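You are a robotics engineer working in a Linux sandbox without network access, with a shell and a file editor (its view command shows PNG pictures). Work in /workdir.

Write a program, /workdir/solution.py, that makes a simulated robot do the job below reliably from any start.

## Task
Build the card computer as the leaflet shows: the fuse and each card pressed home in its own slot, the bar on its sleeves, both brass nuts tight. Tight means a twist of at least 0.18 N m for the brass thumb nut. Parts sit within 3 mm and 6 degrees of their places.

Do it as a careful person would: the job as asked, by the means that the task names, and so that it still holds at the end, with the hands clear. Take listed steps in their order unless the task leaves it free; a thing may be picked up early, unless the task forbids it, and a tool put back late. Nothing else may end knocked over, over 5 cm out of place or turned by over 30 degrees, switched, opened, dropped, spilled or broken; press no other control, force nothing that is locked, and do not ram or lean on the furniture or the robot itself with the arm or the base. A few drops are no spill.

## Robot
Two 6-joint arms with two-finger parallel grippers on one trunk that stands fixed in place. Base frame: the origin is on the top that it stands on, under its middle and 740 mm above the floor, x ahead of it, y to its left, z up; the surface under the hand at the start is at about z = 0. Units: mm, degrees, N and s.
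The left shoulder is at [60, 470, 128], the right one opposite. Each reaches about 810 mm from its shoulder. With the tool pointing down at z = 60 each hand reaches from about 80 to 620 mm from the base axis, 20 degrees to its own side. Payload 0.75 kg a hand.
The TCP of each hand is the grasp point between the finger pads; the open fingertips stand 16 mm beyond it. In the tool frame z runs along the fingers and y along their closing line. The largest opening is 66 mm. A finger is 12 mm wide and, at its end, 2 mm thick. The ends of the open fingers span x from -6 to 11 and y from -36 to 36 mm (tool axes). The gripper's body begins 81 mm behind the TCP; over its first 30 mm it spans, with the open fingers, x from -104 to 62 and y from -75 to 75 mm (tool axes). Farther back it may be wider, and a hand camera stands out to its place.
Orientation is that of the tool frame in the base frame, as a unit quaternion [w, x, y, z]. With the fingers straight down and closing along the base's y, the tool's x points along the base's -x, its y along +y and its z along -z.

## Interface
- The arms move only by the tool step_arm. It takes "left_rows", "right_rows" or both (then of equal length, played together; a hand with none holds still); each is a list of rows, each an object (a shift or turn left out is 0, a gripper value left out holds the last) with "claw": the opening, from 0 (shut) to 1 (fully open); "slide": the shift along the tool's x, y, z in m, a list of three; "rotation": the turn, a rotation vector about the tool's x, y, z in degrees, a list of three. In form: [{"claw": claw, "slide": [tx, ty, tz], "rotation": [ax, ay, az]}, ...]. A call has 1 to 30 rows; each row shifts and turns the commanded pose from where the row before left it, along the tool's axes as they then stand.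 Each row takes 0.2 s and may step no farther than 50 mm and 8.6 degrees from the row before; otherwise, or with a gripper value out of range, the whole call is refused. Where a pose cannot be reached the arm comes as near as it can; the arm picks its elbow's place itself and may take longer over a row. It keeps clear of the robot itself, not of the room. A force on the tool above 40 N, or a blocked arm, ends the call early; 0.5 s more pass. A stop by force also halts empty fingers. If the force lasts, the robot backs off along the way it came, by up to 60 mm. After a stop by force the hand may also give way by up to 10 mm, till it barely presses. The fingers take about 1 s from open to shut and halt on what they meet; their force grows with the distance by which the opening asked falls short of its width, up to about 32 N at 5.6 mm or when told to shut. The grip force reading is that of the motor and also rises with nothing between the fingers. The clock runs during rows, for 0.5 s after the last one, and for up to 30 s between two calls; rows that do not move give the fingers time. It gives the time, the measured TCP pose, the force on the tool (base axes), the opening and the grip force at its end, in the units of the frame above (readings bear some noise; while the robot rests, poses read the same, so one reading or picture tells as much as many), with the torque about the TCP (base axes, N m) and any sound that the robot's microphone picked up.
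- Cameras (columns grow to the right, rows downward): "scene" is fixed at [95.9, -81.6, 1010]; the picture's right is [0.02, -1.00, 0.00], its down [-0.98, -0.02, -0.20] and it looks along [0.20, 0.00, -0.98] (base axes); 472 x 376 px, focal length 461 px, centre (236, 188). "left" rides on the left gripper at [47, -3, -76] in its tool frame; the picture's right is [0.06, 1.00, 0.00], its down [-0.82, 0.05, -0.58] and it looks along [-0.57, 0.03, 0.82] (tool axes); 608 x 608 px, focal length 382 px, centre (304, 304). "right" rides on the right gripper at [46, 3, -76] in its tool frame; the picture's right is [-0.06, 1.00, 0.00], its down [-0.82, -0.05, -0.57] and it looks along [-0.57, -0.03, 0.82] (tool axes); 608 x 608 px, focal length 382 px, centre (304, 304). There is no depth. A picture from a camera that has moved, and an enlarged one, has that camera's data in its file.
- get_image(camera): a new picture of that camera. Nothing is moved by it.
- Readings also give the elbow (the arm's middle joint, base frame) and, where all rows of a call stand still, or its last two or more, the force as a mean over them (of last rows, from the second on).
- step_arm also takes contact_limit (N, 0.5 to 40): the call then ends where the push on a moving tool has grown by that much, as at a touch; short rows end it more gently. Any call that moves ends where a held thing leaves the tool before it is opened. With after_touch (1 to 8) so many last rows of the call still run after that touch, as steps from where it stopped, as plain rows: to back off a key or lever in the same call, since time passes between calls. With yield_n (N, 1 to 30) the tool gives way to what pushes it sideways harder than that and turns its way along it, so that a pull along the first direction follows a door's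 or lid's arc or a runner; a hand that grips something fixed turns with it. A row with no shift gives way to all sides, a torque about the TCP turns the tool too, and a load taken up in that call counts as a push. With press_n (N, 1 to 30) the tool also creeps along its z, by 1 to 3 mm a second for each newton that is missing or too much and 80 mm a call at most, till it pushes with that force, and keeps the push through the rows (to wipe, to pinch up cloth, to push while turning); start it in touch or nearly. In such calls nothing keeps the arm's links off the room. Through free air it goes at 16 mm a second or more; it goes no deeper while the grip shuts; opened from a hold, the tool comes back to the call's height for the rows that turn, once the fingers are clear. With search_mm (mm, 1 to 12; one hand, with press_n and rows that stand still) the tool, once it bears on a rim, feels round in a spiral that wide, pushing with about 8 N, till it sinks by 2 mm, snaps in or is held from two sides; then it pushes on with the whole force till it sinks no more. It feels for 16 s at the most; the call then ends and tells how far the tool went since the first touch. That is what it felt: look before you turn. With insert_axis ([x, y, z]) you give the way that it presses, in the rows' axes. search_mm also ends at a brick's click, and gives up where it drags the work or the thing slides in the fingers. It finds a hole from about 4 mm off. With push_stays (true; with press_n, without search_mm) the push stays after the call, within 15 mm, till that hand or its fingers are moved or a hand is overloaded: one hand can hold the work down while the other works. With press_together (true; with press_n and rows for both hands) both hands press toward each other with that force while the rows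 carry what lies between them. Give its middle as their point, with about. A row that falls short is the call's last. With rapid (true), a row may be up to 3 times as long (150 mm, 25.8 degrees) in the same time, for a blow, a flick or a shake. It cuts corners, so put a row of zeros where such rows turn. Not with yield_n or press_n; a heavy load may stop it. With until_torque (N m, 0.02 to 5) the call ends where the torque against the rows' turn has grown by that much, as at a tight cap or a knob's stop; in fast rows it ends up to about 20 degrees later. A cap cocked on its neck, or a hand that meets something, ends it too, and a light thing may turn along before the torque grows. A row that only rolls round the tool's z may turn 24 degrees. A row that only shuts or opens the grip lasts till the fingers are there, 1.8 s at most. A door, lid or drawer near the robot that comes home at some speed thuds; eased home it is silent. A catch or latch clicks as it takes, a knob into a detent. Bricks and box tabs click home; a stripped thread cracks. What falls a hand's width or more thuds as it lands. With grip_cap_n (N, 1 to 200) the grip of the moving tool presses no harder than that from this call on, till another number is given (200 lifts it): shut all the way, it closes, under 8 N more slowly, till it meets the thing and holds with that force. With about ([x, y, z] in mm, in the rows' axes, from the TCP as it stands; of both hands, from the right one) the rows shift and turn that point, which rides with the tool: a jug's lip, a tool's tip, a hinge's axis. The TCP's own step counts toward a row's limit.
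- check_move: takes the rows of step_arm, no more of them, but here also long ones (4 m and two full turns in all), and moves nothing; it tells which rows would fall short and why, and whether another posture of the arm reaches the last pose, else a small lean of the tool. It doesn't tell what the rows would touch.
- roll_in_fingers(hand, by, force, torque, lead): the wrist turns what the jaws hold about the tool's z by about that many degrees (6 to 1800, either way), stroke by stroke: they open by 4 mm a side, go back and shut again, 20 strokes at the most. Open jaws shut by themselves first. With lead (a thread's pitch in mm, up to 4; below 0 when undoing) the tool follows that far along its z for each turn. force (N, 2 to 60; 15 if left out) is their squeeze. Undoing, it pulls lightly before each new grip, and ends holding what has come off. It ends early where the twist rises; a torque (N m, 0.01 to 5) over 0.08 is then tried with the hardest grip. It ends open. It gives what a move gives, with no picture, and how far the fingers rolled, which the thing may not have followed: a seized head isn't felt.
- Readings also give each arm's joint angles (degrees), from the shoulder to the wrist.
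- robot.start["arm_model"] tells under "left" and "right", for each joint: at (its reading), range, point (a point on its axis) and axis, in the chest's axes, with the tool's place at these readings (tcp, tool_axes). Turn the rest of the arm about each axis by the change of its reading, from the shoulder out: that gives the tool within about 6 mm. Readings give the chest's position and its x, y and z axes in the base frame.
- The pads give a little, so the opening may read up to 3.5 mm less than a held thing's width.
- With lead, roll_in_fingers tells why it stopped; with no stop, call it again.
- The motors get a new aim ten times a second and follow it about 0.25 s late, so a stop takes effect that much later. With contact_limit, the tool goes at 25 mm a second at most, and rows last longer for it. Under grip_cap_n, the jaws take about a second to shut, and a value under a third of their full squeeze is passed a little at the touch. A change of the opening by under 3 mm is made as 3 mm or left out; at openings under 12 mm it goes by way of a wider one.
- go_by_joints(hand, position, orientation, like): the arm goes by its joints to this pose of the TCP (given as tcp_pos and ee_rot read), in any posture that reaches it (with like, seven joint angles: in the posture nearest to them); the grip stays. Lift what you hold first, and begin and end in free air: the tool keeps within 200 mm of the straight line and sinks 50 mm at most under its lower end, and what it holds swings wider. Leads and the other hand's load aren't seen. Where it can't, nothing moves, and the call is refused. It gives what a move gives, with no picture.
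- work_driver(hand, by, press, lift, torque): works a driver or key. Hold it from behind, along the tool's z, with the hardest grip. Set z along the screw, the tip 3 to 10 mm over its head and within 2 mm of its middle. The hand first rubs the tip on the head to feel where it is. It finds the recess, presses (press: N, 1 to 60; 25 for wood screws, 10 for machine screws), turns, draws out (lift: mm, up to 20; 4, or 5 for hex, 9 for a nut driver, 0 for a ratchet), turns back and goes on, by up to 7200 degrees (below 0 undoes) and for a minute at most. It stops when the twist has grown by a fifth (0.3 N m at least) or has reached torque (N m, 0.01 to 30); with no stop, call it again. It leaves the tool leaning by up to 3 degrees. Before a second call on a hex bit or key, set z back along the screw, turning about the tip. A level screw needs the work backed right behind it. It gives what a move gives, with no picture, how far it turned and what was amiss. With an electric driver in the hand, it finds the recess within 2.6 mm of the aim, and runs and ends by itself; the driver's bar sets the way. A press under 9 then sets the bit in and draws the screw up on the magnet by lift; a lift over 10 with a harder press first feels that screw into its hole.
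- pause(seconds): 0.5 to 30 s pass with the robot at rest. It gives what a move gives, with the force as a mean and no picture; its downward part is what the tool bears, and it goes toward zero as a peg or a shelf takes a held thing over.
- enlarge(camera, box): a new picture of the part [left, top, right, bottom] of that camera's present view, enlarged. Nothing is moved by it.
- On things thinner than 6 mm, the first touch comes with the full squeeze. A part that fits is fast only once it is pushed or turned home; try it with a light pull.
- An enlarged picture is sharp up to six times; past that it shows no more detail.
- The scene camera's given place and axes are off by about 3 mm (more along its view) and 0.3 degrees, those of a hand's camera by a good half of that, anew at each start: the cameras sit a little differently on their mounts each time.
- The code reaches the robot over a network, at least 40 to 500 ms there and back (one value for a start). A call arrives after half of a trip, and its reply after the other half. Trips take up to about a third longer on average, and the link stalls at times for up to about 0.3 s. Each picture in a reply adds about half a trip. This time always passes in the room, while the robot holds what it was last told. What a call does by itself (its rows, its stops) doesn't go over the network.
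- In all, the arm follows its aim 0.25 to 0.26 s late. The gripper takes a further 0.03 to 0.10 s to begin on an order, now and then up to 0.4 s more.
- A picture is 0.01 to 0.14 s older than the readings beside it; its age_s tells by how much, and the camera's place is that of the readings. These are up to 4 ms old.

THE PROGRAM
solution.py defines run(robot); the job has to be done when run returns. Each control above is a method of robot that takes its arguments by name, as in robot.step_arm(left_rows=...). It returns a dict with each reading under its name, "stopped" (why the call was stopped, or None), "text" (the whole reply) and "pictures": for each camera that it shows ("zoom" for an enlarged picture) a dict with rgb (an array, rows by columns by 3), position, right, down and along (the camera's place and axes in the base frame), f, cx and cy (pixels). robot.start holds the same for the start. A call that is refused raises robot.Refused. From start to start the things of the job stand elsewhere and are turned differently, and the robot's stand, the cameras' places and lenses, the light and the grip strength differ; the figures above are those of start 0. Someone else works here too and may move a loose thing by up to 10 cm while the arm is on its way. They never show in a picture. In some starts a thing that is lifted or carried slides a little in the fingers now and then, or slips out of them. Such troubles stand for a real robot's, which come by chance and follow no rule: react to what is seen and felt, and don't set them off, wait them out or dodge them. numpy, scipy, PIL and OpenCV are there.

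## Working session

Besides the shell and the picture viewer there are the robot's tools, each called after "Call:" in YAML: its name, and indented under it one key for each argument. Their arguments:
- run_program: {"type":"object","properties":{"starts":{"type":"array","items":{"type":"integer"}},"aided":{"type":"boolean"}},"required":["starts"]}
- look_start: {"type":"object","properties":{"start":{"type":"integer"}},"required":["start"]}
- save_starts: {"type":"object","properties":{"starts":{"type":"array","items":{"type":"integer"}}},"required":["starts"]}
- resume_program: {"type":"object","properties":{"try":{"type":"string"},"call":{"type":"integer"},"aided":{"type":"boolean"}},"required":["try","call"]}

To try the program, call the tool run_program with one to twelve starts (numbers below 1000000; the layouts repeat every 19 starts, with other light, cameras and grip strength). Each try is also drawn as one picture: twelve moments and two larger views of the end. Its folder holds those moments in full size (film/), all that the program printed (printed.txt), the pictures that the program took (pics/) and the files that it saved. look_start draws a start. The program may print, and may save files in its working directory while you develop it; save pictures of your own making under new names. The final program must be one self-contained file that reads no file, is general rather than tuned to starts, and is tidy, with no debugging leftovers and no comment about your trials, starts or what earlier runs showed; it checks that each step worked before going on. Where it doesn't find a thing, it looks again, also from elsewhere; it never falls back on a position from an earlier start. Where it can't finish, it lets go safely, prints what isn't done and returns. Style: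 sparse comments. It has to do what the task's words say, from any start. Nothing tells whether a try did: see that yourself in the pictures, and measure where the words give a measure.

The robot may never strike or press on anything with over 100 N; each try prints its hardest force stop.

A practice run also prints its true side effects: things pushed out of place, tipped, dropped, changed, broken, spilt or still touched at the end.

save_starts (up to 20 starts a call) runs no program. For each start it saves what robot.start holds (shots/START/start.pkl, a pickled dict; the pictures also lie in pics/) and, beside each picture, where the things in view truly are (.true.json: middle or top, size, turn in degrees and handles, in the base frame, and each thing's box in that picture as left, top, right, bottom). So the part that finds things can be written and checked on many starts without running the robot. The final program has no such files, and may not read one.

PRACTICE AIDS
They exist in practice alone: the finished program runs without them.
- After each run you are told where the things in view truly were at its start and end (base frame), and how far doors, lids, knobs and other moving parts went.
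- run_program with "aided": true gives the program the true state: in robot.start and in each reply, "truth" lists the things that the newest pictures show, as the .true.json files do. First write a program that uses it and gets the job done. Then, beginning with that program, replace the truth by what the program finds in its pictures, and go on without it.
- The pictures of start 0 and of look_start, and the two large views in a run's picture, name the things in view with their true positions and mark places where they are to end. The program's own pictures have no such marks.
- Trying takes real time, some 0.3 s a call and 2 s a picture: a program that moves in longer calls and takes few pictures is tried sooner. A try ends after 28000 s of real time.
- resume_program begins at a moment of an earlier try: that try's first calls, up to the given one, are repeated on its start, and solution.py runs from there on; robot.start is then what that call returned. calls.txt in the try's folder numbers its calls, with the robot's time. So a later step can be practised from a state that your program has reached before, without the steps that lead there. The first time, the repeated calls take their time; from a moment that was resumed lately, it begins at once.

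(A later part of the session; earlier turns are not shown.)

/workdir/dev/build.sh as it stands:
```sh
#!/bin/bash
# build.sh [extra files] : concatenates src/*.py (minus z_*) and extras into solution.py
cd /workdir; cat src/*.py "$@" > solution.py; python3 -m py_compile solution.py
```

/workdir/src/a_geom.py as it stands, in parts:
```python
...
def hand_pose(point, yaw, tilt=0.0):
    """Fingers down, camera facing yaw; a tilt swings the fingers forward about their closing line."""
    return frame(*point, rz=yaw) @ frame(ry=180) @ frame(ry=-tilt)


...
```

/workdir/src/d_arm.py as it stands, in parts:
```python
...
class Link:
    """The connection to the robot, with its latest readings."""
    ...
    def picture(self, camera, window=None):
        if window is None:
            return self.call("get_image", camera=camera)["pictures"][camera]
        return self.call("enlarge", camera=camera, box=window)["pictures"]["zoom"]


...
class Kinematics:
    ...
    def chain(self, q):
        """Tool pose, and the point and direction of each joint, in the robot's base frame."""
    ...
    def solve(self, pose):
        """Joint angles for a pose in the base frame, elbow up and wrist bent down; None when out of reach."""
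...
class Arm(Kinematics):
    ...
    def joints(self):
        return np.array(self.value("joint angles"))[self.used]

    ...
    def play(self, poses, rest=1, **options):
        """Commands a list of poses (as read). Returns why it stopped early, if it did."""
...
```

View /workdir/start0/pics/000_scene.png

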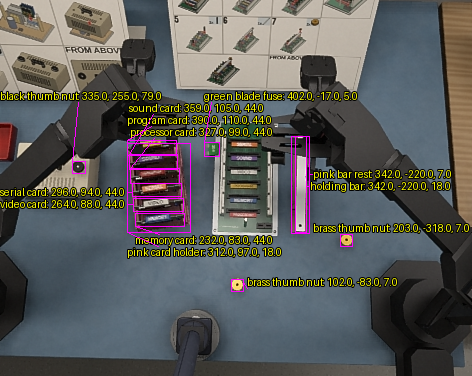

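```bash
cd /workdir; ls runs/011_start2 runs/006_start1 runs/006_start1/film; cat dev/col.py dev/cover.py dev/mos.py; python3 - <<'E'
import pickle,numpy as np
L=pickle.load(open('dev/layouts.pkl','rb'))
import json
print(json.dumps(L[0],default=str)[:5000])
E
```

```text
runs/006_start1:
calls.txt
film
film.png
log.pkl
pics
printed.txt
solution.py

runs/006_start1/film:
00_0s.png
01_10s.png
02_15s.png
03_29s.png
04_46s.png
05_60s.png
06_66s.png
07_80s.png
08_93s.png
09_106s.png
10_114s.png
11_126s.png

runs/011_start2:
calls.txt
film
film.png
out.pkl
pics
printed.txt
solution.py
from lib import *
LL=pickle.load(open('layouts.pkl','rb')); import json
S={}
for i in range(38):
    d=pickle.load(open(f'../shots/{i}/start.pkl','rb'))
    for c in ('scene','left','right'):
        p=d['pictures'][c]; rgb=p['rgb']; hsv=cv2.cvtColor(cv2.GaussianBlur(rgb,(0,0),.6),cv2.COLOR_RGB2HSV).astype(float)*[2,1/255,1]
        m=(hsv[...,0]>190)&(hsv[...,0]<235)&(hsv[...,1]>.15)&(hsv[...,1]<.6)&(hsv[...,2]>60)
        b=np.median(rgb[m],0); S.setdefault(('bench',c=='scene'),[]).append(np.r_[np.median(hsv[m],0),b/b[1]*100])
        for t in json.load(open(f'../shots/{i}/pics/000_{c}.true.json'))['things']:
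            n=t['name']; H={'brass thumb nut':45,'green blade fuse':125,'processor card':0,'memory card':215,'program card':47,'sound card':268,'serial card':25,'pink bar rest':345,'pink card holder':345,'pink peg holder':345}.get(n)
            if H is None or 'box' not in t: continue
            l,tp,r,bo=t['box']; w=hsv[max(tp,0):bo,max(l,0):r].reshape(-1,3); 
            k=(abs((w[:,0]-H+180)%360-180)<(10 if n.endswith('card') else 20))&(w[:,1]>(.25 if 'pink' in n else .5 if 'sound' not in n else .4))&(w[:,2]>70)
            if k.sum()>15: x=w[k]; x[:,0]=(x[:,0]-H+180)%360-180+H; S.setdefault((n,c=='scene'),[]).append(np.r_[np.median(x,0),np.median(x[:,2])/b[2]])
for k in sorted(S): a=np.array(S[k]); print(k,len(a),np.percentile(a,2,0),np.median(a,0),np.percentile(a,98,0))
mosaic([pickle.load(open(f'../shots/{i}/start.pkl','rb'))['pictures']['scene']['rgb'][:,:,::-1] for i in (3,5,7,10,11,14,16,18,21,25,27,31)],4,out='../pics/a.png')
from lib import *
link,arms=offline(1,(0,0)); p=link.state['pictures']['right']
S={'right':[(290,-430,270,70,-8),(140,-400,270,45,-8),(130,-230,270,10,-5),(250,-130,270,45,0)],'left':[(330,400,270,-75,-5),(170,300,270,-45,-8),(190,140,270,-60,-8)]}
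g=np.stack(np.meshgrid(np.arange(600,-60,-4.),np.arange(450,-520,-4.),0,indexing='ij'),-1)[:,:,0]; P=g.reshape(-1,3); ims=[]; tot=0
for s in S:
    a=arms[s]
    for x,y,z,yaw,t in S[s]:
        T=hand_pose((x,y,z),yaw,t); v=View(p,T@a.mount,[(finger_blind(66),inv(a.mount))]); d=P-v.pose[:3,3]
        ok=v.shows(P,10)&(norm(d[:,:2],axis=1)<1.1*-d[:,2]); print(s,a.posture(T)); tot=tot+ok; ims.append(ok*200)
ims.append(np.minimum(tot*70,255)); LL=pickle.load(open('layouts.pkl','rb'))
ims=[np.dstack([i.reshape(g.shape[:2]).astype(np.uint8)]*3) for i in ims]
for l in LL.values():
    for k,c in (('green blade fuse',(0,255,0)),('brass thumb nut',(0,200,255)),('spacer sleeve',(255,0,0)),('holding bar',(255,0,255)),('processor card',(0,0,255))):
        for t in l[k]:
            for im in ims: cv2.circle(im,(int((450-t['centre'][1])/4),int((600-t['centre'][0])/4)),1,c,-1)
mosaic([cv2.resize(i,None,fx=1.5,fy=1.5) for i in ims],4,out='../pics/a.png')
import cv2,numpy as np
def mosaic(ims,cols,size=None,out='pics/a.png',labels=None):
    ims=[cv2.resize(np.ascontiguousarray(i),(size,size),interpolation=cv2.INTER_AREA) if size else np.ascontiguousarray(i).copy() for i in ims]
    if labels:
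        for i,l in zip(ims,labels): cv2.putText(i,str(l),(3,14),0,.5,(0,255,255),1)
    while len(ims)%cols: ims.append(np.zeros_like(ims[0]))
    cv2.imwrite(out,np.vstack([np.hstack(ims[i:i+cols]) for i in range(0,len(ims),cols)]))
{"holding bar": [{"name": "holding bar", "centre": [342.0, -220.0, 18.0], "size": [20.0, 248.0, 8.0], "yaw": -92.0, "tilt": 0, "foot_top_z": [14.0, 22.0], "box": [295, 136, 306, 232]}], "spacer sleeve": [{"name": "spacer sleeve", "centre": [456.0, 163.0, 46.0], "size": [14.0, 14.0, 81.0], "yaw": 95.0, "tilt": 0, "foot_top_z": [6.0, 87.0]}, {"name": "spacer sleeve", "centre": [459.0, 117.0, 46.0], "size": [14.0, 14.0, 81.0], "yaw": 95.0, "tilt": 0, "foot_top_z": [6.0, 87.0]}], "processor card": [{"name": "processor card", "centre": [327.0, 99.0, 44.0], "size": [100.0, 12.0, 76.0], "yaw": -80.0, "tilt": 2, "foot_top_z": [6.0, 82.0], "box": [130, 168, 179, 183]}], "memory card": [{"name": "memory card", "centre": [232.0, 83.0, 44.0], "size": [100.0, 12.0, 76.0], "yaw": -80.0, "tilt": 2, "foot_top_z": [6.0, 82.0], "box": [135, 213, 184, 226]}], "program card": [{"name": "program card", "centre": [390.0, 110.0, 44.0], "size": [100.0, 12.0, 76.0], "yaw": -80.0, "tilt": 2, "foot_top_z": [6.0, 82.0], "box": [127, 140, 176, 155]}], "video card": [{"name": "video card", "centre": [264.0, 88.0, 44.0], "size": [100.0, 12.0, 76.0], "yaw": -80.0, "tilt": 2, "foot_top_z": [6.0, 82.0], "box": [133, 198, 183, 211]}], "sound card": [{"name": "sound card", "centre": [359.0, 105.0, 44.0], "size": [100.0, 12.0, 76.0], "yaw": -80.0, "tilt": 2, "foot_top_z": [6.0, 82.0], "box": [129, 154, 177, 169]}], "serial card": [{"name": "serial card", "centre": [296.0, 94.0, 44.0], "size": [100.0, 12.0, 76.0], "yaw": -80.0, "tilt": 2, "foot_top_z": [6.0, 82.0], "box": [132,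 183, 181, 196]}], "green blade fuse": [{"name": "green blade fuse", "centre": [402.0, -17.0, 5.0], "size": [29.0, 9.0, 33.0], "yaw": 1.0, "tilt": 75, "foot_top_z": [-3.0, 14.0], "box": [204, 142, 219, 156]}], "brass thumb nut": [{"name": "brass thumb nut", "centre": [102.0, -83.0, 7.0], "size": [25.0, 25.0, 13.0], "yaw": -34.0, "tilt": 0, "foot_top_z": [0.0, 13.0], "box": [231, 279, 243, 291]}, {"name": "brass thumb nut", "centre": [203.0, -318.0, 7.0], "size": [25.0, 25.0, 13.0], "yaw": 169.0, "tilt": 0, "foot_top_z": [0.0, 13.0], "box": [340, 234, 352, 246]}], "pink card holder": [{"name": "pink card holder", "centre": [312.0, 97.0, 18.0], "size": [116.0, 188.0, 36.0], "yaw": -80.0, "tilt": 0, "foot_top_z": [0.0, 36.0], "box": [127, 143, 190, 232]}], "black thumb nut": [{"name": "black thumb nut", "centre": [335.0, 255.0, 79.0], "size": [25.0, 25.0, 13.0], "yaw": -90.0, "tilt": 0, "foot_top_z": [73.0, 86.0], "box": [72, 161, 85, 173]}], "pink peg holder": [{"name": "pink peg holder", "centre": [460.0, 113.0, 13.0], "size": [132.0, 36.0, 26.0], "yaw": -85.0, "tilt": 0, "foot_top_z": [0.0, 26.0]}], "pink bar rest": [{"name": "pink bar rest", "centre": [342.0, -220.0, 7.0], "size": [36.0, 250.0, 14.0], "yaw": -92.0, "tilt": 0, "foot_top_z": [0.0, 14.0], "box": [291, 136, 309, 233]}], "power supply cover": [{"name": "power supply cover", "centre": [335.0, 313.0, 53.0], "size": [156.0, 106.0, 89.0], "yaw": -90.0, "tilt": 0, "foot_top_z": [8.0, 97.0], "box": [180, 98, 232, 150]}], "board": [340, -100]}
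```

```bash
cd /workdir; python3 - <<'E'
import pickle,numpy as np
L=pickle.load(open('dev/layouts.pkl','rb'))
def f(t): return "(%d,%d,%d|%d t%d)"%(*t['centre'],t['yaw'],t['tilt'])
for i in sorted(L):
    l=L[i]
    print(i,l['board'],'hold',*[f(t) for t in l.get('pink card holder',[])],'slv',*[f(t) for t in l['spacer sleeve']],'bar',*[f(t) for t in l['holding bar']],'fuse',*[f(t) for t in l['green blade fuse']],'nut',*[f(t)[:9] for t in l['brass thumb nut']],'ps',*[f(t)[:9] for t in l.get('power supply cover',[])])
print(set(k for l in L.values() for k in l))
E
```

```text
0 (340, -100) hold (312,97,18|-80 t0) slv (456,163,46|95 t0) (459,117,46|95 t0) bar (342,-220,18|-92 t0) fuse (402,-17,5|1 t75) nut (102,-83, (203,-318 ps (335,313,
1 (290, -150) hold slv (382,119,46|74 t0) (369,74,46|74 t0) bar (282,-267,18|-89 t0) fuse (444,-149,4|-174 t90) nut (420,-356 (236,-366 ps
2 (340, -100) hold (274,94,18|-102 t0) slv (436,133,46|79 t0) (427,88,46|79 t0) bar (286,-262,18|-98 t0) fuse (217,-183,4|0 t90) nut (134,-161 (161,-51, ps
3 (340, -100) hold (300,87,18|-94 t0) slv (440,161,46|107 t0) (454,117,46|107 t0) bar (265,-229,18|-101 t0) fuse (470,225,4|41 t90) nut (427,-343 (362,-336 ps (335,313,
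4 (290, -150) hold (271,27,18|-90 t0) slv (399,63,46|92 t0) (401,18,46|92 t0) bar (291,-296,18|-93 t0) fuse (96,-46,4|127 t90) nut (82,-187, (141,-370 ps (285,263,
5 (240, -150) hold (197,13,18|-88 t0) slv (346,112,46|89 t0) (345,66,46|89 t0) bar (188,-288,18|-97 t0) fuse (195,113,4|161 t90) nut (15,-331, (84,-167, ps (235,263,
6 (340, -100) hold (259,54,18|-88 t0) slv (427,133,46|108 t0) (441,89,46|108 t0) bar (348,-238,18|-82 t0) fuse (108,91,4|2 t90) nut (140,-132 (224,-307 ps (335,313,
7 (340, -200) hold (216,-33,18|-86 t0) slv (393,-12,46|112 t0) (376,30,46|112 t0) bar (352,-353,18|-97 t0) fuse (542,-28,4|-160 t90) nut (128,-186 (133,-352 ps (335,213,
8 (340, -100) hold (321,73,18|-86 t0) slv (464,154,46|96 t0) (470,109,46|96 t0) bar (263,-217,18|-91 t0) fuse (110,-21,4|118 t90) nut (167,-321 (367,-296 ps (335,313,
9 (340, -100) hold (217,50,18|-89 t0) slv (422,175,46|92 t0) (423,129,46|92 t0) bar (325,-229,18|-88 t0) fuse (395,-188,5|111 t81) nut (278,-319 (80,-206, ps (335,313,
10 (340, -100) hold (316,70,18|-92 t0) slv (459,109,46|89 t0) (458,63,46|89 t0) bar (329,-234,18|-94 t0) fuse (225,-29,9|179 t105) nut (57,-169, (167,-14, ps
11 (290, -200) hold slv (356,22,46|109 t0) (371,-22,46|109 t0) bar (290,-323,18|-90 t0) fuse (396,-376,4|21 t90) nut (101,-283 (137,-189 ps
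12 (340, -100) hold (298,94,18|-88 t0) slv (456,122,46|104 t0) (467,77,46|104 t0) bar (254,-222,18|-98 t0) fuse (174,-10,4|96 t90) nut (262,-11, (162,-306 ps
13 (340, -100) hold (304,102,18|-71 t0) slv (456,140,46|87 t0) (454,94,46|87 t0) bar (366,-251,18|-73 t0) fuse (457,-27,8|166 t102) nut (121,-236 (176,-92, ps
14 (340, -100) hold (214,55,18|-79 t0) slv (392,194,46|78 t0) (383,149,46|78 t0) bar (312,-233,18|-95 t0) fuse (467,-182,4|12 t90) nut (361,-314 (334,-365 ps (335,313,
15 (340, -100) hold (242,100,18|-58 t0) slv (461,166,46|79 t0) (452,121,46|79 t0) bar (311,-240,18|-107 t0) fuse (465,-171,8|37 t101) nut (147,-245 (392,-343 ps (335,313,
16 (340, -200) hold slv (426,53,46|100 t0) (434,8,46|100 t0) bar (336,-360,18|-99 t0) fuse (452,-178,14|-113 t90) nut (161,-171 (118,-303 ps
17 (340, -100) hold (260,108,18|-60 t0) slv (442,118,46|84 t0) (437,72,46|84 t0) bar (337,-207,18|-90 t0) fuse (185,-80,4|179 t90) nut (111,-241 (162,-186 ps (335,313,
18 (290, -150) hold slv (331,140,46|91 t0) (332,94,46|91 t0) bar (271,-279,18|-98 t0) fuse (385,176,4|99 t90) nut (82,-187, (101,-77, ps (285,263,
{'sound card', 'brass thumb nut', 'burnt regulator module', 'pink bar rest', 'spacer sleeve', 'serial card', 'power supply leaflet', 'black thumb nut', 'green blade fuse', 'holding bar', 'computer leaflet', 'pink peg holder', 'red scrap tray', 'pink module holder', 'program card', 'video card', 'power supply cover', 'processor card', 'board', 'memory card', 'pink card holder'}
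```

View /workdir/runs/006_start1/film.png

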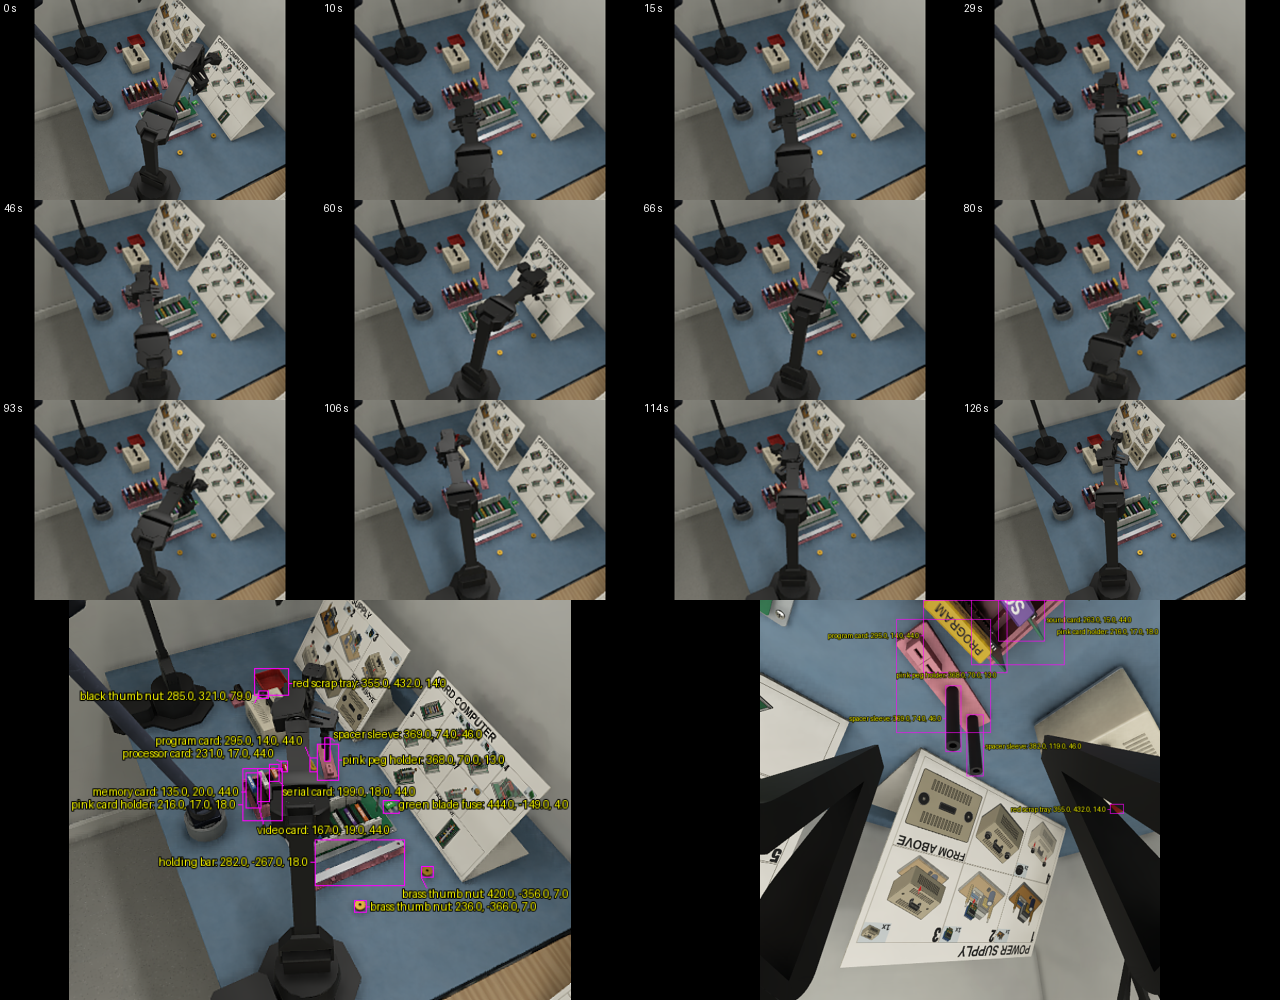

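```bash
cd /workdir; df -h . | tail -1; cat > dev/e7.py <<'E'
import pickle
SURVEY = {"left": [(250, 60, 270, -70, 5), (190, 140, 270, -60, -8), (170, 300, 270, -45, -8), (330, 400, 270, -75, -5)],
          "right": [(130, -200, 270, 80, 0), (250, -130, 270, 45, 0), (130, -230, 270, 10, -5), (140, -400, 270, 45, -8), (290, -430, 270, 70, -8), (300,-300,250,80,10)]}
PARK={'left':(170,270,250,-65,18),'right':(190,-420,250,60,18)}
def run(robot):
    link=Link(robot); arms={s:Arm(link,s) for s in ('left','right')}; out=[dict(robot.start)]
    def go(a,p):
        q0=a.joints(); q1=a.solve(hand_pose(p[:3],*p[3:])); n=int(abs(q1-q0).max()/4)+3
        s=np.linspace(0,1,n+1)[1:]; s=s*s*(3-2*s)
        st=a.play([a.chain(q0+(q1-q0)*k)[0] for k in s])
        if st: print(st)
    def pic(a):
        p=link.picture(a.side); p=dict(p); p['rgb']=cv2.imencode('.png',p['rgb'])[1]
        out.append((a.side,p,{k:v for k,v in link.state.items() if k not in('pictures','text')},a.aim))
    go(arms['right'],PARK['right'])
    for s in ('left','right'):
        for p in SURVEY[s]+[PARK[s]]: go(arms[s],p); pic(arms[s])
    pickle.dump(out,open('out.pkl','wb'))
E
dev/build.sh dev/e7.py
```

```text
/dev/vda        252G  2.0G   80G   3% /
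```

Call:
run_program:
  starts: [0,1,3,5,6,7,10,11,13,15,16,18]

```text
start 0: the program ran to its end; ended at 55 s after 26 calls; force stops 0; side effects: none; picture: runs/012_start0/film.png
truly, at the start (base frame, mm): holding bar middle [342.0, -220.0, 18.0], turned -92.0 degrees; spacer sleeve middle [456.0, 163.0, 46.0], turned 95.0 degrees; spacer sleeve middle [459.0, 117.0, 46.0], turned 95.0 degrees; processor card middle [327.0, 99.0, 44.0], turned -80.0 degrees; memory card middle [232.0, 83.0, 44.0], turned -80.0 degrees; program card middle [390.0, 110.0, 44.0], turned -80.0 degrees; video card middle [264.0, 88.0, 44.0], turned -80.0 degrees; sound card middle [359.0, 105.0, 44.0], turned -80.0 degrees; serial card middle [296.0, 94.0, 44.0], turned -80.0 degrees; green blade fuse middle [402.0, -17.0, 5.0], turned 1.0 degrees; brass thumb nut middle [102.0, -83.0, 7.0], turned -34.0 degrees; brass thumb nut middle [203.0, -318.0, 7.0], turned 169.0 degrees; pink card holder middle [312.0, 97.0, 18.0], turned -80.0 degrees; black thumb nut middle [335.0, 255.0, 79.0], turned -90.0 degrees; pink peg holder middle [460.0, 113.0, 13.0], turned -85.0 degrees; pink bar rest middle [342.0, -220.0, 7.0], turned -92.0 degrees
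truly, at the end (base frame, mm): holding bar middle [342.0, -220.0, 18.0], turned -92.0 degrees; spacer sleeve middle [456.0, 163.0, 46.0], turned 95.0 degrees; spacer sleeve middle [459.0, 117.0, 46.0], turned 95.0 degrees; processor card middle [327.0, 99.0, 44.0], turned -80.0 degrees; memory card middle [232.0, 83.0, 44.0], turned -80.0 degrees; program card middle [390.0, 110.0, 44.0], turned -80.0 degrees; video card middle [264.0, 88.0, 44.0], turned -80.0 degrees; sound card middle [359.0, 105.0, 44.0], turned -80.0 degrees; serial card middle [296.0, 94.0, 44.0], turned -80.0 degrees; green blade fuse middle [402.0, -17.0, 5.0], turned 1.0 degrees; brass thumb nut middle [102.0, -83.0, 7.0], turned -34.0 degrees; brass thumb nut middle [203.0, -318.0, 7.0], turned 169.0 degrees; black thumb nut middle [335.0, 255.0, 79.0], turned -90.0 degrees; black thumb nut middle [335.0, 371.0, 79.0], turned -90.0 degrees; power supply cover middle [335.0, 313.0, 53.0], turned -90.0 degrees; power supply chassis middle [335.0, 313.0, 42.0], turned -90.0 degrees

start 1: the program ran to its end; ended at 56 s after 25 calls; force stops 0; side effects: none; picture: runs/012_start1/film.png
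truly, at the start (base frame, mm): holding bar middle [282.0, -267.0, 18.0], turned -89.0 degrees; spacer sleeve middle [382.0, 119.0, 46.0], turned 74.0 degrees; spacer sleeve middle [369.0, 74.0, 46.0], turned 74.0 degrees; processor card middle [231.0, 17.0, 44.0], turned -92.0 degrees; memory card middle [135.0, 20.0, 44.0], turned -92.0 degrees; program card middle [295.0, 14.0, 44.0], turned -92.0 degrees; video card middle [167.0, 19.0, 44.0], turned -92.0 degrees; sound card middle [263.0, 15.0, 44.0], turned -92.0 degrees; serial card middle [199.0, 18.0, 44.0], turned -92.0 degrees; green blade fuse middle [444.0, -149.0, 4.0], turned -174.0 degrees; brass thumb nut middle [420.0, -356.0, 7.0], turned 129.0 degrees; brass thumb nut middle [236.0, -366.0, 7.0], turned 38.0 degrees; black thumb nut middle [285.0, 321.0, 79.0], turned -90.0 degrees; red scrap tray middle [355.0, 432.0, 14.0], turned -90.0 degrees; pink bar rest middle [282.0, -267.0, 7.0], turned -89.0 degrees; burnt regulator module middle [240.0, 412.0, 29.0], turned -90.0 degrees
truly, at the end (base frame, mm): holding bar middle [282.0, -267.0, 18.0], turned -89.0 degrees; spacer sleeve middle [382.0, 119.0, 46.0], turned 74.0 degrees; spacer sleeve middle [369.0, 74.0, 46.0], turned 74.0 degrees; processor card middle [231.0, 17.0, 44.0], turned -92.0 degrees; memory card middle [135.0, 20.0, 44.0], turned -92.0 degrees; program card middle [295.0, 14.0, 44.0], turned -92.0 degrees; video card middle [167.0, 19.0, 44.0], turned -92.0 degrees; sound card middle [263.0, 15.0, 44.0], turned -92.0 degrees; serial card middle [199.0, 18.0, 44.0], turned -92.0 degrees; green blade fuse middle [444.0, -149.0, 4.0], turned -174.0 degrees; brass thumb nut middle [420.0, -356.0, 7.0], turned 129.0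 degrees; brass thumb nut middle [236.0, -366.0, 7.0], turned 38.0 degrees; black thumb nut middle [285.0, 321.0, 79.0], turned -90.0 degrees; black thumb nut middle [285.0, 205.0, 79.0], turned -90.0 degrees; power supply cover middle [285.0, 263.0, 53.0], turned -90.0 degrees; power supply chassis middle [285.0, 263.0, 42.0], turned -90.0 degrees

start 3: the program ran to its end; ended at 54 s after 26 calls; force stops 0; side effects: none; picture: runs/012_start3/film.png
truly, at the start (base frame, mm): holding bar middle [265.0, -229.0, 18.0], turned -101.0 degrees; spacer sleeve middle [440.0, 161.0, 46.0], turned 107.0 degrees; spacer sleeve middle [454.0, 117.0, 46.0], turned 107.0 degrees; processor card middle [315.0, 86.0, 44.0], turned -94.0 degrees; memory card middle [219.0, 93.0, 44.0], turned -94.0 degrees; program card middle [379.0, 81.0, 44.0], turned -94.0 degrees; video card middle [251.0, 91.0, 44.0], turned -94.0 degrees; sound card middle [347.0, 84.0, 44.0], turned -94.0 degrees; serial card middle [283.0, 89.0, 44.0], turned -94.0 degrees; green blade fuse middle [470.0, 225.0, 4.0], turned 41.0 degrees; brass thumb nut middle [427.0, -343.0, 7.0], turned -11.0 degrees; brass thumb nut middle [362.0, -336.0, 7.0], turned 25.0 degrees; black thumb nut middle [335.0, 255.0, 79.0], turned -90.0 degrees; power supply cover middle [335.0, 313.0, 53.0], turned -90.0 degrees; pink card holder middle [300.0, 87.0, 18.0], turned -94.0 degrees; black thumb nut middle [335.0, 371.0, 79.0], turned -90.0 degrees
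truly, at the end (base frame, mm): holding bar middle [265.0, -229.0, 18.0], turned -101.0 degrees; spacer sleeve middle [440.0, 161.0, 46.0], turned 107.0 degrees; spacer sleeve middle [454.0, 117.0, 46.0], turned 107.0 degrees; processor card middle [315.0, 86.0, 44.0], turned -94.0 degrees; memory card middle [219.0, 93.0, 44.0], turned -94.0 degrees; program card middle [379.0, 81.0, 44.0], turned -94.0 degrees; video card middle [251.0, 91.0, 44.0], turned -94.0 degrees; sound card middle [347.0, 84.0, 44.0], turned -94.0 degrees; serial card middle [283.0, 89.0, 44.0], turned -94.0 degrees; green blade fuse middle [470.0, 225.0, 4.0], turned 41.0 degrees; brass thumb nut middle [427.0, -343.0, 7.0], turned -11.0 degrees; brass thumb nut middle [362.0, -336.0, 7.0], turned 25.0 degrees; black thumb nut middle [335.0, 255.0, 79.0], turned -90.0 degrees; black thumb nut middle [335.0, 371.0, 79.0], turned -90.0 degrees; power supply cover middle [335.0, 313.0, 53.0], turned -90.0 degrees; power supply chassis middle [335.0, 313.0, 42.0], turned -90.0 degrees

start 5: the program ran to its end; ended at 50 s after 25 calls; force stops 0; side effects: none; picture: runs/012_start5/film.png
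truly, at the start (base frame, mm): holding bar middle [188.0, -288.0, 18.0], turned -97.0 degrees; spacer sleeve middle [346.0, 112.0, 46.0], turned 89.0 degrees; spacer sleeve middle [345.0, 66.0, 46.0], turned 89.0 degrees; processor card middle [212.0, 14.0, 44.0], turned -88.0 degrees; memory card middle [116.0, 10.0, 44.0], turned -88.0 degrees; program card middle [276.0, 16.0, 44.0], turned -88.0 degrees; video card middle [148.0, 11.0, 44.0], turned -88.0 degrees; sound card middle [244.0, 15.0, 44.0], turned -88.0 degrees; serial card middle [180.0, 13.0, 44.0], turned -88.0 degrees; green blade fuse middle [195.0, 113.0, 4.0], turned 161.0 degrees; brass thumb nut middle [15.0, -331.0, 7.0], turned -169.0 degrees; brass thumb nut middle [84.0, -167.0, 7.0], turned -34.0 degrees; pink peg holder middle [345.0, 62.0, 13.0], turned -91.0 degrees; black thumb nut middle [235.0, 205.0, 79.0], turned -90.0 degrees; computer leaflet middle [521.0, -206.0, 133.0], turned -100.0 degrees; pink bar rest middle [188.0, -288.0, 7.0], turned -97.0 degrees
truly, at the end (base frame, mm): holding bar middle [188.0, -288.0, 18.0], turned -97.0 degrees; spacer sleeve middle [346.0, 112.0, 46.0], turned 89.0 degrees; spacer sleeve middle [345.0, 66.0, 46.0], turned 89.0 degrees; processor card middle [212.0, 14.0, 44.0], turned -88.0 degrees; memory card middle [116.0, 10.0, 44.0], turned -88.0 degrees; program card middle [276.0, 16.0, 44.0], turned -88.0 degrees; video card middle [148.0, 11.0, 44.0], turned -88.0 degrees; sound card middle [244.0, 15.0, 44.0], turned -88.0 degrees; serial card middle [180.0, 13.0, 44.0], turned -88.0 degrees; green blade fuse middle [195.0, 113.0, 4.0], turned 161.0 degrees; brass thumb nut middle [15.0, -331.0, 7.0], turned -169.0 degrees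; brass thumb nut middle [84.0, -167.0, 7.0], turned -34.0 degrees; black thumb nut middle [235.0, 321.0, 79.0], turned -90.0 degrees; black thumb nut middle [235.0, 205.0, 79.0], turned -90.0 degrees; power supply cover middle [235.0, 263.0, 53.0], turned -90.0 degrees; power supply chassis middle [235.0, 263.0, 42.0], turned -90.0 degrees

start 6: the program ran to its end; ended at 55 s after 25 calls; force stops 0; side effects: none; picture: runs/012_start6/film.png
truly, at the start (base frame, mm): holding bar middle [348.0, -238.0, 18.0], turned -82.0 degrees; spacer sleeve middle [427.0, 133.0, 46.0], turned 108.0 degrees; spacer sleeve middle [441.0, 89.0, 46.0], turned 108.0 degrees; processor card middle [274.0, 55.0, 44.0], turned -88.0 degrees; memory card middle [178.0, 52.0, 44.0], turned -88.0 degrees; program card middle [338.0, 57.0, 44.0], turned -88.0 degrees; video card middle [210.0, 53.0, 44.0], turned -88.0 degrees; sound card middle [306.0, 56.0, 44.0], turned -88.0 degrees; serial card middle [242.0, 54.0, 44.0], turned -88.0 degrees; green blade fuse middle [108.0, 91.0, 4.0], turned 2.0 degrees; brass thumb nut middle [140.0, -132.0, 7.0], turned -163.0 degrees; brass thumb nut middle [224.0, -307.0, 7.0], turned 0.0 degrees; black thumb nut middle [335.0, 255.0, 79.0], turned -90.0 degrees; pink bar rest middle [348.0, -238.0, 7.0], turned -82.0 degrees; pink card holder middle [259.0, 54.0, 18.0], turned -88.0 degrees; pink peg holder middle [443.0, 85.0, 13.0], turned -72.0 degrees
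truly, at the end (base frame, mm): holding bar middle [348.0, -238.0, 18.0], turned -82.0 degrees; spacer sleeve middle [427.0, 133.0, 46.0], turned 108.0 degrees; spacer sleeve middle [441.0, 89.0, 46.0], turned 108.0 degrees; processor card middle [274.0, 55.0, 44.0], turned -88.0 degrees; memory card middle [178.0, 52.0, 44.0], turned -88.0 degrees; program card middle [338.0, 57.0, 44.0], turned -88.0 degrees; video card middle [210.0, 53.0, 44.0], turned -88.0 degrees; sound card middle [306.0, 56.0, 44.0], turned -88.0 degrees; serial card middle [242.0, 54.0, 44.0], turned -88.0 degrees; green blade fuse middle [108.0, 91.0, 4.0], turned 2.0 degrees; brass thumb nut middle [140.0, -132.0, 7.0], turned -163.0 degrees; brass thumb nut middle [224.0, -307.0, 7.0], turned 0.0 degrees; black thumb nut middle [335.0, 255.0, 79.0], turned -90.0 degrees; black thumb nut middle [335.0, 371.0, 79.0], turned -90.0 degrees; power supply cover middle [335.0, 313.0, 53.0], turned -90.0 degrees; power supply chassis middle [335.0, 313.0, 42.0], turned -90.0 degrees

start 7: the program ran to its end; ended at 51 s after 25 calls; force stops 0; side effects: none; picture: runs/012_start7/film.png
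truly, at the start (base frame, mm): holding bar middle [352.0, -353.0, 18.0], turned -97.0 degrees; spacer sleeve middle [393.0, -12.0, 46.0], turned 112.0 degrees; processor card middle [231.0, -32.0, 44.0], turned -86.0 degrees; memory card middle [135.0, -39.0, 44.0], turned -86.0 degrees; program card middle [294.0, -28.0, 44.0], turned -86.0 degrees; video card middle [167.0, -37.0, 44.0], turned -86.0 degrees; sound card middle [263.0, -30.0, 44.0], turned -86.0 degrees; serial card middle [199.0, -34.0, 44.0], turned -86.0 degrees; green blade fuse middle [542.0, -28.0, 4.0], turned -160.0 degrees; brass thumb nut middle [128.0, -186.0, 7.0], turned 82.0 degrees; brass thumb nut middle [133.0, -352.0, 7.0], turned 138.0 degrees; burnt regulator module middle [290.0, 363.0, 29.0], turned -90.0 degrees; black thumb nut middle [335.0, 271.0, 79.0], turned -90.0 degrees; pink module holder middle [285.0, 366.0, 11.0], turned -90.0 degrees; pink bar rest middle [352.0, -353.0, 7.0], turned -97.0 degrees; red scrap tray middle [405.0, 383.0, 14.0], turned -90.0 degrees
truly, at the end (base frame, mm): holding bar middle [352.0, -353.0, 18.0], turned -97.0 degrees; spacer sleeve middle [376.0, 31.0, 46.0], turned 112.0 degrees; spacer sleeve middle [393.0, -12.0, 46.0], turned 112.0 degrees; processor card middle [231.0, -32.0, 44.0], turned -86.0 degrees; program card middle [294.0, -28.0, 44.0], turned -86.0 degrees; video card middle [167.0, -37.0, 44.0], turned -86.0 degrees; sound card middle [263.0, -30.0, 44.0], turned -86.0 degrees; serial card middle [199.0, -34.0, 44.0], turned -86.0 degrees; green blade fuse middle [542.0, -28.0, 4.0], turned -160.0 degrees; brass thumb nut middle [128.0, -186.0, 7.0], turned 82.0 degrees; brass thumb nut middle [133.0, -352.0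, 7.0], turned 138.0 degrees; black thumb nut middle [335.0, 271.0, 79.0], turned -90.0 degrees; black thumb nut middle [335.0, 155.0, 79.0], turned -90.0 degrees; burnt regulator module middle [290.0, 363.0, 29.0], turned -90.0 degrees; power supply cover middle [335.0, 213.0, 53.0], turned -90.0 degrees; pink module holder middle [285.0, 366.0, 11.0], turned -90.0 degrees

start 10: the program ran to its end; ended at 57 s after 26 calls; force stops 0; side effects: none; picture: runs/012_start10/film.png
truly, at the start (base frame, mm): holding bar middle [329.0, -234.0, 18.0], turned -94.0 degrees; spacer sleeve middle [459.0, 109.0, 46.0], turned 89.0 degrees; spacer sleeve middle [458.0, 63.0, 46.0], turned 89.0 degrees; processor card middle [331.0, 70.0, 44.0], turned -92.0 degrees; memory card middle [235.0, 72.0, 44.0], turned -92.0 degrees; program card middle [395.0, 68.0, 44.0], turned -92.0 degrees; video card middle [267.0, 72.0, 44.0], turned -92.0 degrees; sound card middle [363.0, 69.0, 44.0], turned -92.0 degrees; serial card middle [299.0, 71.0, 44.0], turned -92.0 degrees; green blade fuse middle [225.0, -29.0, 9.0], turned 179.0 degrees; brass thumb nut middle [57.0, -169.0, 7.0], turned 167.0 degrees; brass thumb nut middle [167.0, -14.0, 7.0], turned -84.0 degrees; black thumb nut middle [335.0, 255.0, 79.0], turned -90.0 degrees; pink card holder middle [316.0, 70.0, 18.0], turned -92.0 degrees; pink peg holder middle [458.0, 59.0, 13.0], turned -91.0 degrees; pink bar rest middle [329.0, -234.0, 7.0], turned -94.0 degrees
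truly, at the end (base frame, mm): holding bar middle [329.0, -234.0, 18.0], turned -94.0 degrees; spacer sleeve middle [459.0, 109.0, 46.0], turned 89.0 degrees; spacer sleeve middle [458.0, 63.0, 46.0], turned 89.0 degrees; processor card middle [331.0, 70.0, 44.0], turned -92.0 degrees; memory card middle [235.0, 72.0, 44.0], turned -92.0 degrees; program card middle [395.0, 68.0, 44.0], turned -92.0 degrees; video card middle [267.0, 72.0, 44.0], turned -92.0 degrees; sound card middle [363.0, 69.0, 44.0], turned -92.0 degrees; serial card middle [299.0, 71.0, 44.0], turned -92.0 degrees; green blade fuse middle [225.0, -29.0, 9.0], turned 179.0 degrees; brass thumb nut middle [57.0, -169.0, 7.0], turned 167.0 degrees; brass thumb nut middle [167.0, -14.0, 7.0], turned -84.0 degrees; black thumb nut middle [335.0, 255.0, 79.0], turned -90.0 degrees; black thumb nut middle [335.0, 371.0, 79.0], turned -90.0 degrees; power supply cover middle [335.0, 313.0, 53.0], turned -90.0 degrees; power supply chassis middle [335.0, 313.0, 42.0], turned -90.0 degrees

start 11: the program ran to its end; ended at 51 s after 25 calls; force stops 0; side effects: none; picture: runs/012_start11/film.png
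truly, at the start (base frame, mm): holding bar middle [290.0, -323.0, 18.0], turned -90.0 degrees; spacer sleeve middle [356.0, 22.0, 46.0], turned 109.0 degrees; spacer sleeve middle [371.0, -22.0, 46.0], turned 109.0 degrees; processor card middle [221.0, 3.0, 44.0], turned -104.0 degrees; memory card middle [127.0, 26.0, 44.0], turned -104.0 degrees; program card middle [283.0, -12.0, 44.0], turned -104.0 degrees; video card middle [159.0, 18.0, 44.0], turned -104.0 degrees; sound card middle [252.0, -4.0, 44.0], turned -104.0 degrees; serial card middle [190.0, 11.0, 44.0], turned -104.0 degrees; green blade fuse middle [396.0, -376.0, 4.0], turned 21.0 degrees; brass thumb nut middle [101.0, -283.0, 7.0], turned -16.0 degrees; brass thumb nut middle [137.0, -189.0, 7.0], turned 24.0 degrees; red scrap tray middle [355.0, 382.0, 14.0], turned -90.0 degrees; black thumb nut middle [285.0, 271.0, 79.0], turned -90.0 degrees; pink bar rest middle [290.0, -323.0, 7.0], turned -90.0 degrees; power supply leaflet middle [564.0, 262.0, 133.0], turned -90.0 degrees
truly, at the end (base frame, mm): holding bar middle [290.0, -323.0, 18.0], turned -90.0 degrees; spacer sleeve middle [356.0, 22.0, 46.0], turned 109.0 degrees; spacer sleeve middle [371.0, -22.0, 46.0], turned 109.0 degrees; processor card middle [221.0, 3.0, 44.0], turned -104.0 degrees; memory card middle [127.0, 26.0, 44.0], turned -104.0 degrees; program card middle [283.0, -12.0, 44.0], turned -104.0 degrees; video card middle [159.0, 18.0, 44.0], turned -104.0 degrees; sound card middle [252.0, -4.0, 44.0], turned -104.0 degrees; serial card middle [190.0, 11.0, 44.0], turned -104.0 degrees; green blade fuse middle [396.0, -376.0, 4.0], turned 21.0 degrees; brass thumb nut middle [101.0, -283.0, 7.0],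 turned -16.0 degrees; brass thumb nut middle [137.0, -189.0, 7.0], turned 24.0 degrees; black thumb nut middle [285.0, 271.0, 79.0], turned -90.0 degrees; power supply cover middle [285.0, 213.0, 53.0], turned -90.0 degrees; black thumb nut middle [285.0, 155.0, 79.0], turned -90.0 degrees; power supply chassis middle [285.0, 213.0, 42.0], turned -90.0 degrees

start 13: the program ran to its end; ended at 53 s after 26 calls; force stops 0; side effects: none; picture: runs/012_start13/film.png
truly, at the start (base frame, mm): holding bar middle [366.0, -251.0, 18.0], turned -73.0 degrees; spacer sleeve middle [456.0, 140.0, 46.0], turned 87.0 degrees; spacer sleeve middle [454.0, 94.0, 46.0], turned 87.0 degrees; processor card middle [318.0, 107.0, 44.0], turned -71.0 degrees; memory card middle [227.0, 76.0, 44.0], turned -71.0 degrees; program card middle [378.0, 128.0, 44.0], turned -71.0 degrees; video card middle [257.0, 87.0, 44.0], turned -71.0 degrees; sound card middle [348.0, 117.0, 44.0], turned -71.0 degrees; serial card middle [287.0, 97.0, 44.0], turned -71.0 degrees; green blade fuse middle [457.0, -27.0, 8.0], turned 166.0 degrees; brass thumb nut middle [121.0, -236.0, 7.0], turned -126.0 degrees; brass thumb nut middle [176.0, -92.0, 7.0], turned 63.0 degrees; black thumb nut middle [335.0, 255.0, 79.0], turned -90.0 degrees; pink card holder middle [304.0, 102.0, 18.0], turned -71.0 degrees; pink bar rest middle [366.0, -251.0, 7.0], turned -73.0 degrees; pink peg holder middle [454.0, 90.0, 13.0], turned -93.0 degrees
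truly, at the end (base frame, mm): holding bar middle [366.0, -251.0, 18.0], turned -73.0 degrees; spacer sleeve middle [456.0, 140.0, 46.0], turned 87.0 degrees; spacer sleeve middle [454.0, 94.0, 46.0], turned 87.0 degrees; processor card middle [318.0, 107.0, 44.0], turned -71.0 degrees; memory card middle [227.0, 76.0, 44.0], turned -71.0 degrees; program card middle [378.0, 128.0, 44.0], turned -71.0 degrees; video card middle [257.0, 87.0, 44.0], turned -71.0 degrees; sound card middle [348.0, 117.0, 44.0], turned -71.0 degrees; serial card middle [287.0, 97.0, 44.0], turned -71.0 degrees; green blade fuse middle [457.0, -27.0, 8.0], turned 166.0 degrees; brass thumb nut middle [121.0, -236.0, 7.0], turned -126.0 degrees; brass thumb nut middle [176.0, -92.0, 7.0], turned 63.0 degrees; black thumb nut middle [335.0, 255.0, 79.0], turned -90.0 degrees; black thumb nut middle [335.0, 371.0, 79.0], turned -90.0 degrees; power supply cover middle [335.0, 313.0, 53.0], turned -90.0 degrees; power supply chassis middle [335.0, 313.0, 42.0], turned -90.0 degrees

start 15: the program ran to its end; ended at 53 s after 25 calls; force stops 0; side effects: none; picture: runs/012_start15/film.png
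truly, at the start (base frame, mm): holding bar middle [311.0, -240.0, 18.0], turned -107.0 degrees; spacer sleeve middle [461.0, 166.0, 46.0], turned 79.0 degrees; spacer sleeve middle [452.0, 121.0, 46.0], turned 79.0 degrees; processor card middle [255.0, 108.0, 44.0], turned -58.0 degrees; memory card middle [174.0, 57.0, 44.0], turned -58.0 degrees; program card middle [309.0, 142.0, 44.0], turned -58.0 degrees; video card middle [201.0, 74.0, 44.0], turned -58.0 degrees; sound card middle [282.0, 125.0, 44.0], turned -58.0 degrees; serial card middle [228.0, 91.0, 44.0], turned -58.0 degrees; green blade fuse middle [465.0, -171.0, 8.0], turned 37.0 degrees; brass thumb nut middle [147.0, -245.0, 7.0], turned 118.0 degrees; brass thumb nut middle [392.0, -343.0, 7.0], turned -110.0 degrees; black thumb nut middle [335.0, 255.0, 79.0], turned -90.0 degrees; pink bar rest middle [311.0, -240.0, 7.0], turned -107.0 degrees; pink card holder middle [242.0, 100.0, 18.0], turned -58.0 degrees; pink peg holder middle [452.0, 117.0, 13.0], turned -101.0 degrees
truly, at the end (base frame, mm): holding bar middle [311.0, -240.0, 18.0], turned -107.0 degrees; spacer sleeve middle [461.0, 166.0, 46.0], turned 79.0 degrees; spacer sleeve middle [452.0, 121.0, 46.0], turned 79.0 degrees; processor card middle [255.0, 108.0, 44.0], turned -58.0 degrees; memory card middle [174.0, 57.0, 44.0], turned -58.0 degrees; program card middle [309.0, 142.0, 44.0], turned -58.0 degrees; video card middle [201.0, 74.0, 44.0], turned -58.0 degrees; sound card middle [282.0, 125.0, 44.0], turned -58.0 degrees; serial card middle [228.0, 91.0, 44.0], turned -58.0 degrees; green blade fuse middle [465.0, -171.0, 8.0], turned 37.0 degrees; brass thumb nut middle [147.0, -245.0, 7.0], turned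 118.0 degrees; brass thumb nut middle [392.0, -343.0, 7.0], turned -110.0 degrees; black thumb nut middle [335.0, 255.0, 79.0], turned -90.0 degrees; black thumb nut middle [335.0, 371.0, 79.0], turned -90.0 degrees; power supply cover middle [335.0, 313.0, 53.0], turned -90.0 degrees; power supply chassis middle [335.0, 313.0, 42.0], turned -90.0 degrees

start 16: the program ran to its end; ended at 51 s after 25 calls; force stops 0; side effects: none; picture: runs/012_start16/film.png
truly, at the start (base frame, mm): holding bar middle [336.0, -360.0, 18.0], turned -99.0 degrees; spacer sleeve middle [426.0, 53.0, 46.0], turned 100.0 degrees; spacer sleeve middle [434.0, 8.0, 46.0], turned 100.0 degrees; processor card middle [276.0, -17.0, 44.0], turned -106.0 degrees; memory card middle [184.0, 10.0, 44.0], turned -106.0 degrees; program card middle [338.0, -35.0, 44.0], turned -106.0 degrees; video card middle [215.0, 1.0, 44.0], turned -106.0 degrees; sound card middle [307.0, -26.0, 44.0], turned -106.0 degrees; serial card middle [246.0, -8.0, 44.0], turned -106.0 degrees; green blade fuse middle [452.0, -178.0, 14.0], turned -113.0 degrees; brass thumb nut middle [161.0, -171.0, 7.0], turned -91.0 degrees; brass thumb nut middle [118.0, -303.0, 7.0], turned 145.0 degrees; red scrap tray middle [405.0, 382.0, 14.0], turned -90.0 degrees; pink bar rest middle [336.0, -360.0, 7.0], turned -99.0 degrees; burnt regulator module middle [290.0, 362.0, 29.0], turned -90.0 degrees; black thumb nut middle [335.0, 271.0, 79.0], turned -90.0 degrees
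truly, at the end (base frame, mm): holding bar middle [336.0, -360.0, 18.0], turned -99.0 degrees; spacer sleeve middle [426.0, 53.0, 46.0], turned 100.0 degrees; spacer sleeve middle [434.0, 8.0, 46.0], turned 100.0 degrees; processor card middle [276.0, -17.0, 44.0], turned -106.0 degrees; memory card middle [184.0, 10.0, 44.0], turned -106.0 degrees; program card middle [338.0, -35.0, 44.0], turned -106.0 degrees; video card middle [215.0, 1.0, 44.0], turned -106.0 degrees; sound card middle [307.0, -26.0, 44.0], turned -106.0 degrees; serial card middle [246.0, -8.0, 44.0], turned -106.0 degrees; green blade fuse middle [452.0, -178.0, 14.0], turned -113.0 degrees; brass thumb nut middle [161.0, -171.0, 7.0], turned -91.0 degrees; brass thumb nut middle [118.0, -303.0, 7.0], turned 145.0 degrees; black thumb nut middle [335.0, 271.0, 79.0], turned -90.0 degrees; black thumb nut middle [335.0, 155.0, 79.0], turned -90.0 degrees; power supply cover middle [335.0, 213.0, 53.0], turned -90.0 degrees; burnt regulator module middle [290.0, 362.0, 29.0], turned -90.0 degrees

start 18: the program ran to its end; ended at 52 s after 26 calls; force stops 0; side effects: none; picture: runs/012_start18/film.png
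truly, at the start (base frame, mm): holding bar middle [271.0, -279.0, 18.0], turned -98.0 degrees; spacer sleeve middle [331.0, 140.0, 46.0], turned 91.0 degrees; spacer sleeve middle [332.0, 94.0, 46.0], turned 91.0 degrees; processor card middle [190.0, 30.0, 44.0], turned -96.0 degrees; memory card middle [95.0, 40.0, 44.0], turned -96.0 degrees; program card middle [254.0, 24.0, 44.0], turned -96.0 degrees; video card middle [127.0, 37.0, 44.0], turned -96.0 degrees; sound card middle [222.0, 27.0, 44.0], turned -96.0 degrees; serial card middle [158.0, 33.0, 44.0], turned -96.0 degrees; green blade fuse middle [385.0, 176.0, 4.0], turned 99.0 degrees; brass thumb nut middle [82.0, -187.0, 7.0], turned -161.0 degrees; brass thumb nut middle [101.0, -77.0, 7.0], turned 34.0 degrees; black thumb nut middle [285.0, 205.0, 79.0], turned -90.0 degrees; pink peg holder middle [332.0, 90.0, 13.0], turned -89.0 degrees; pink bar rest middle [271.0, -279.0, 7.0], turned -98.0 degrees; power supply cover middle [285.0, 263.0, 53.0], turned -90.0 degrees
truly, at the end (base frame, mm): holding bar middle [271.0, -279.0, 18.0], turned -98.0 degrees; spacer sleeve middle [331.0, 140.0, 46.0], turned 91.0 degrees; spacer sleeve middle [332.0, 94.0, 46.0], turned 91.0 degrees; processor card middle [190.0, 30.0, 44.0], turned -96.0 degrees; memory card middle [95.0, 40.0, 44.0], turned -96.0 degrees; program card middle [254.0, 24.0, 44.0], turned -96.0 degrees; video card middle [127.0, 37.0, 44.0], turned -96.0 degrees; sound card middle [222.0, 27.0, 44.0], turned -96.0 degrees; serial card middle [158.0, 33.0, 44.0], turned -96.0 degrees; green blade fuse middle [385.0, 176.0, 4.0], turned 99.0 degrees; brass thumb nut middle [82.0, -187.0, 7.0], turned -161.0 degrees; brass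 thumb nut middle [101.0, -77.0, 7.0], turned 34.0 degrees; black thumb nut middle [285.0, 321.0, 79.0], turned -90.0 degrees; black thumb nut middle [285.0, 205.0, 79.0], turned -90.0 degrees; power supply cover middle [285.0, 263.0, 53.0], turned -90.0 degrees; power supply chassis middle [285.0, 263.0, 42.0], turned -90.0 degrees
```

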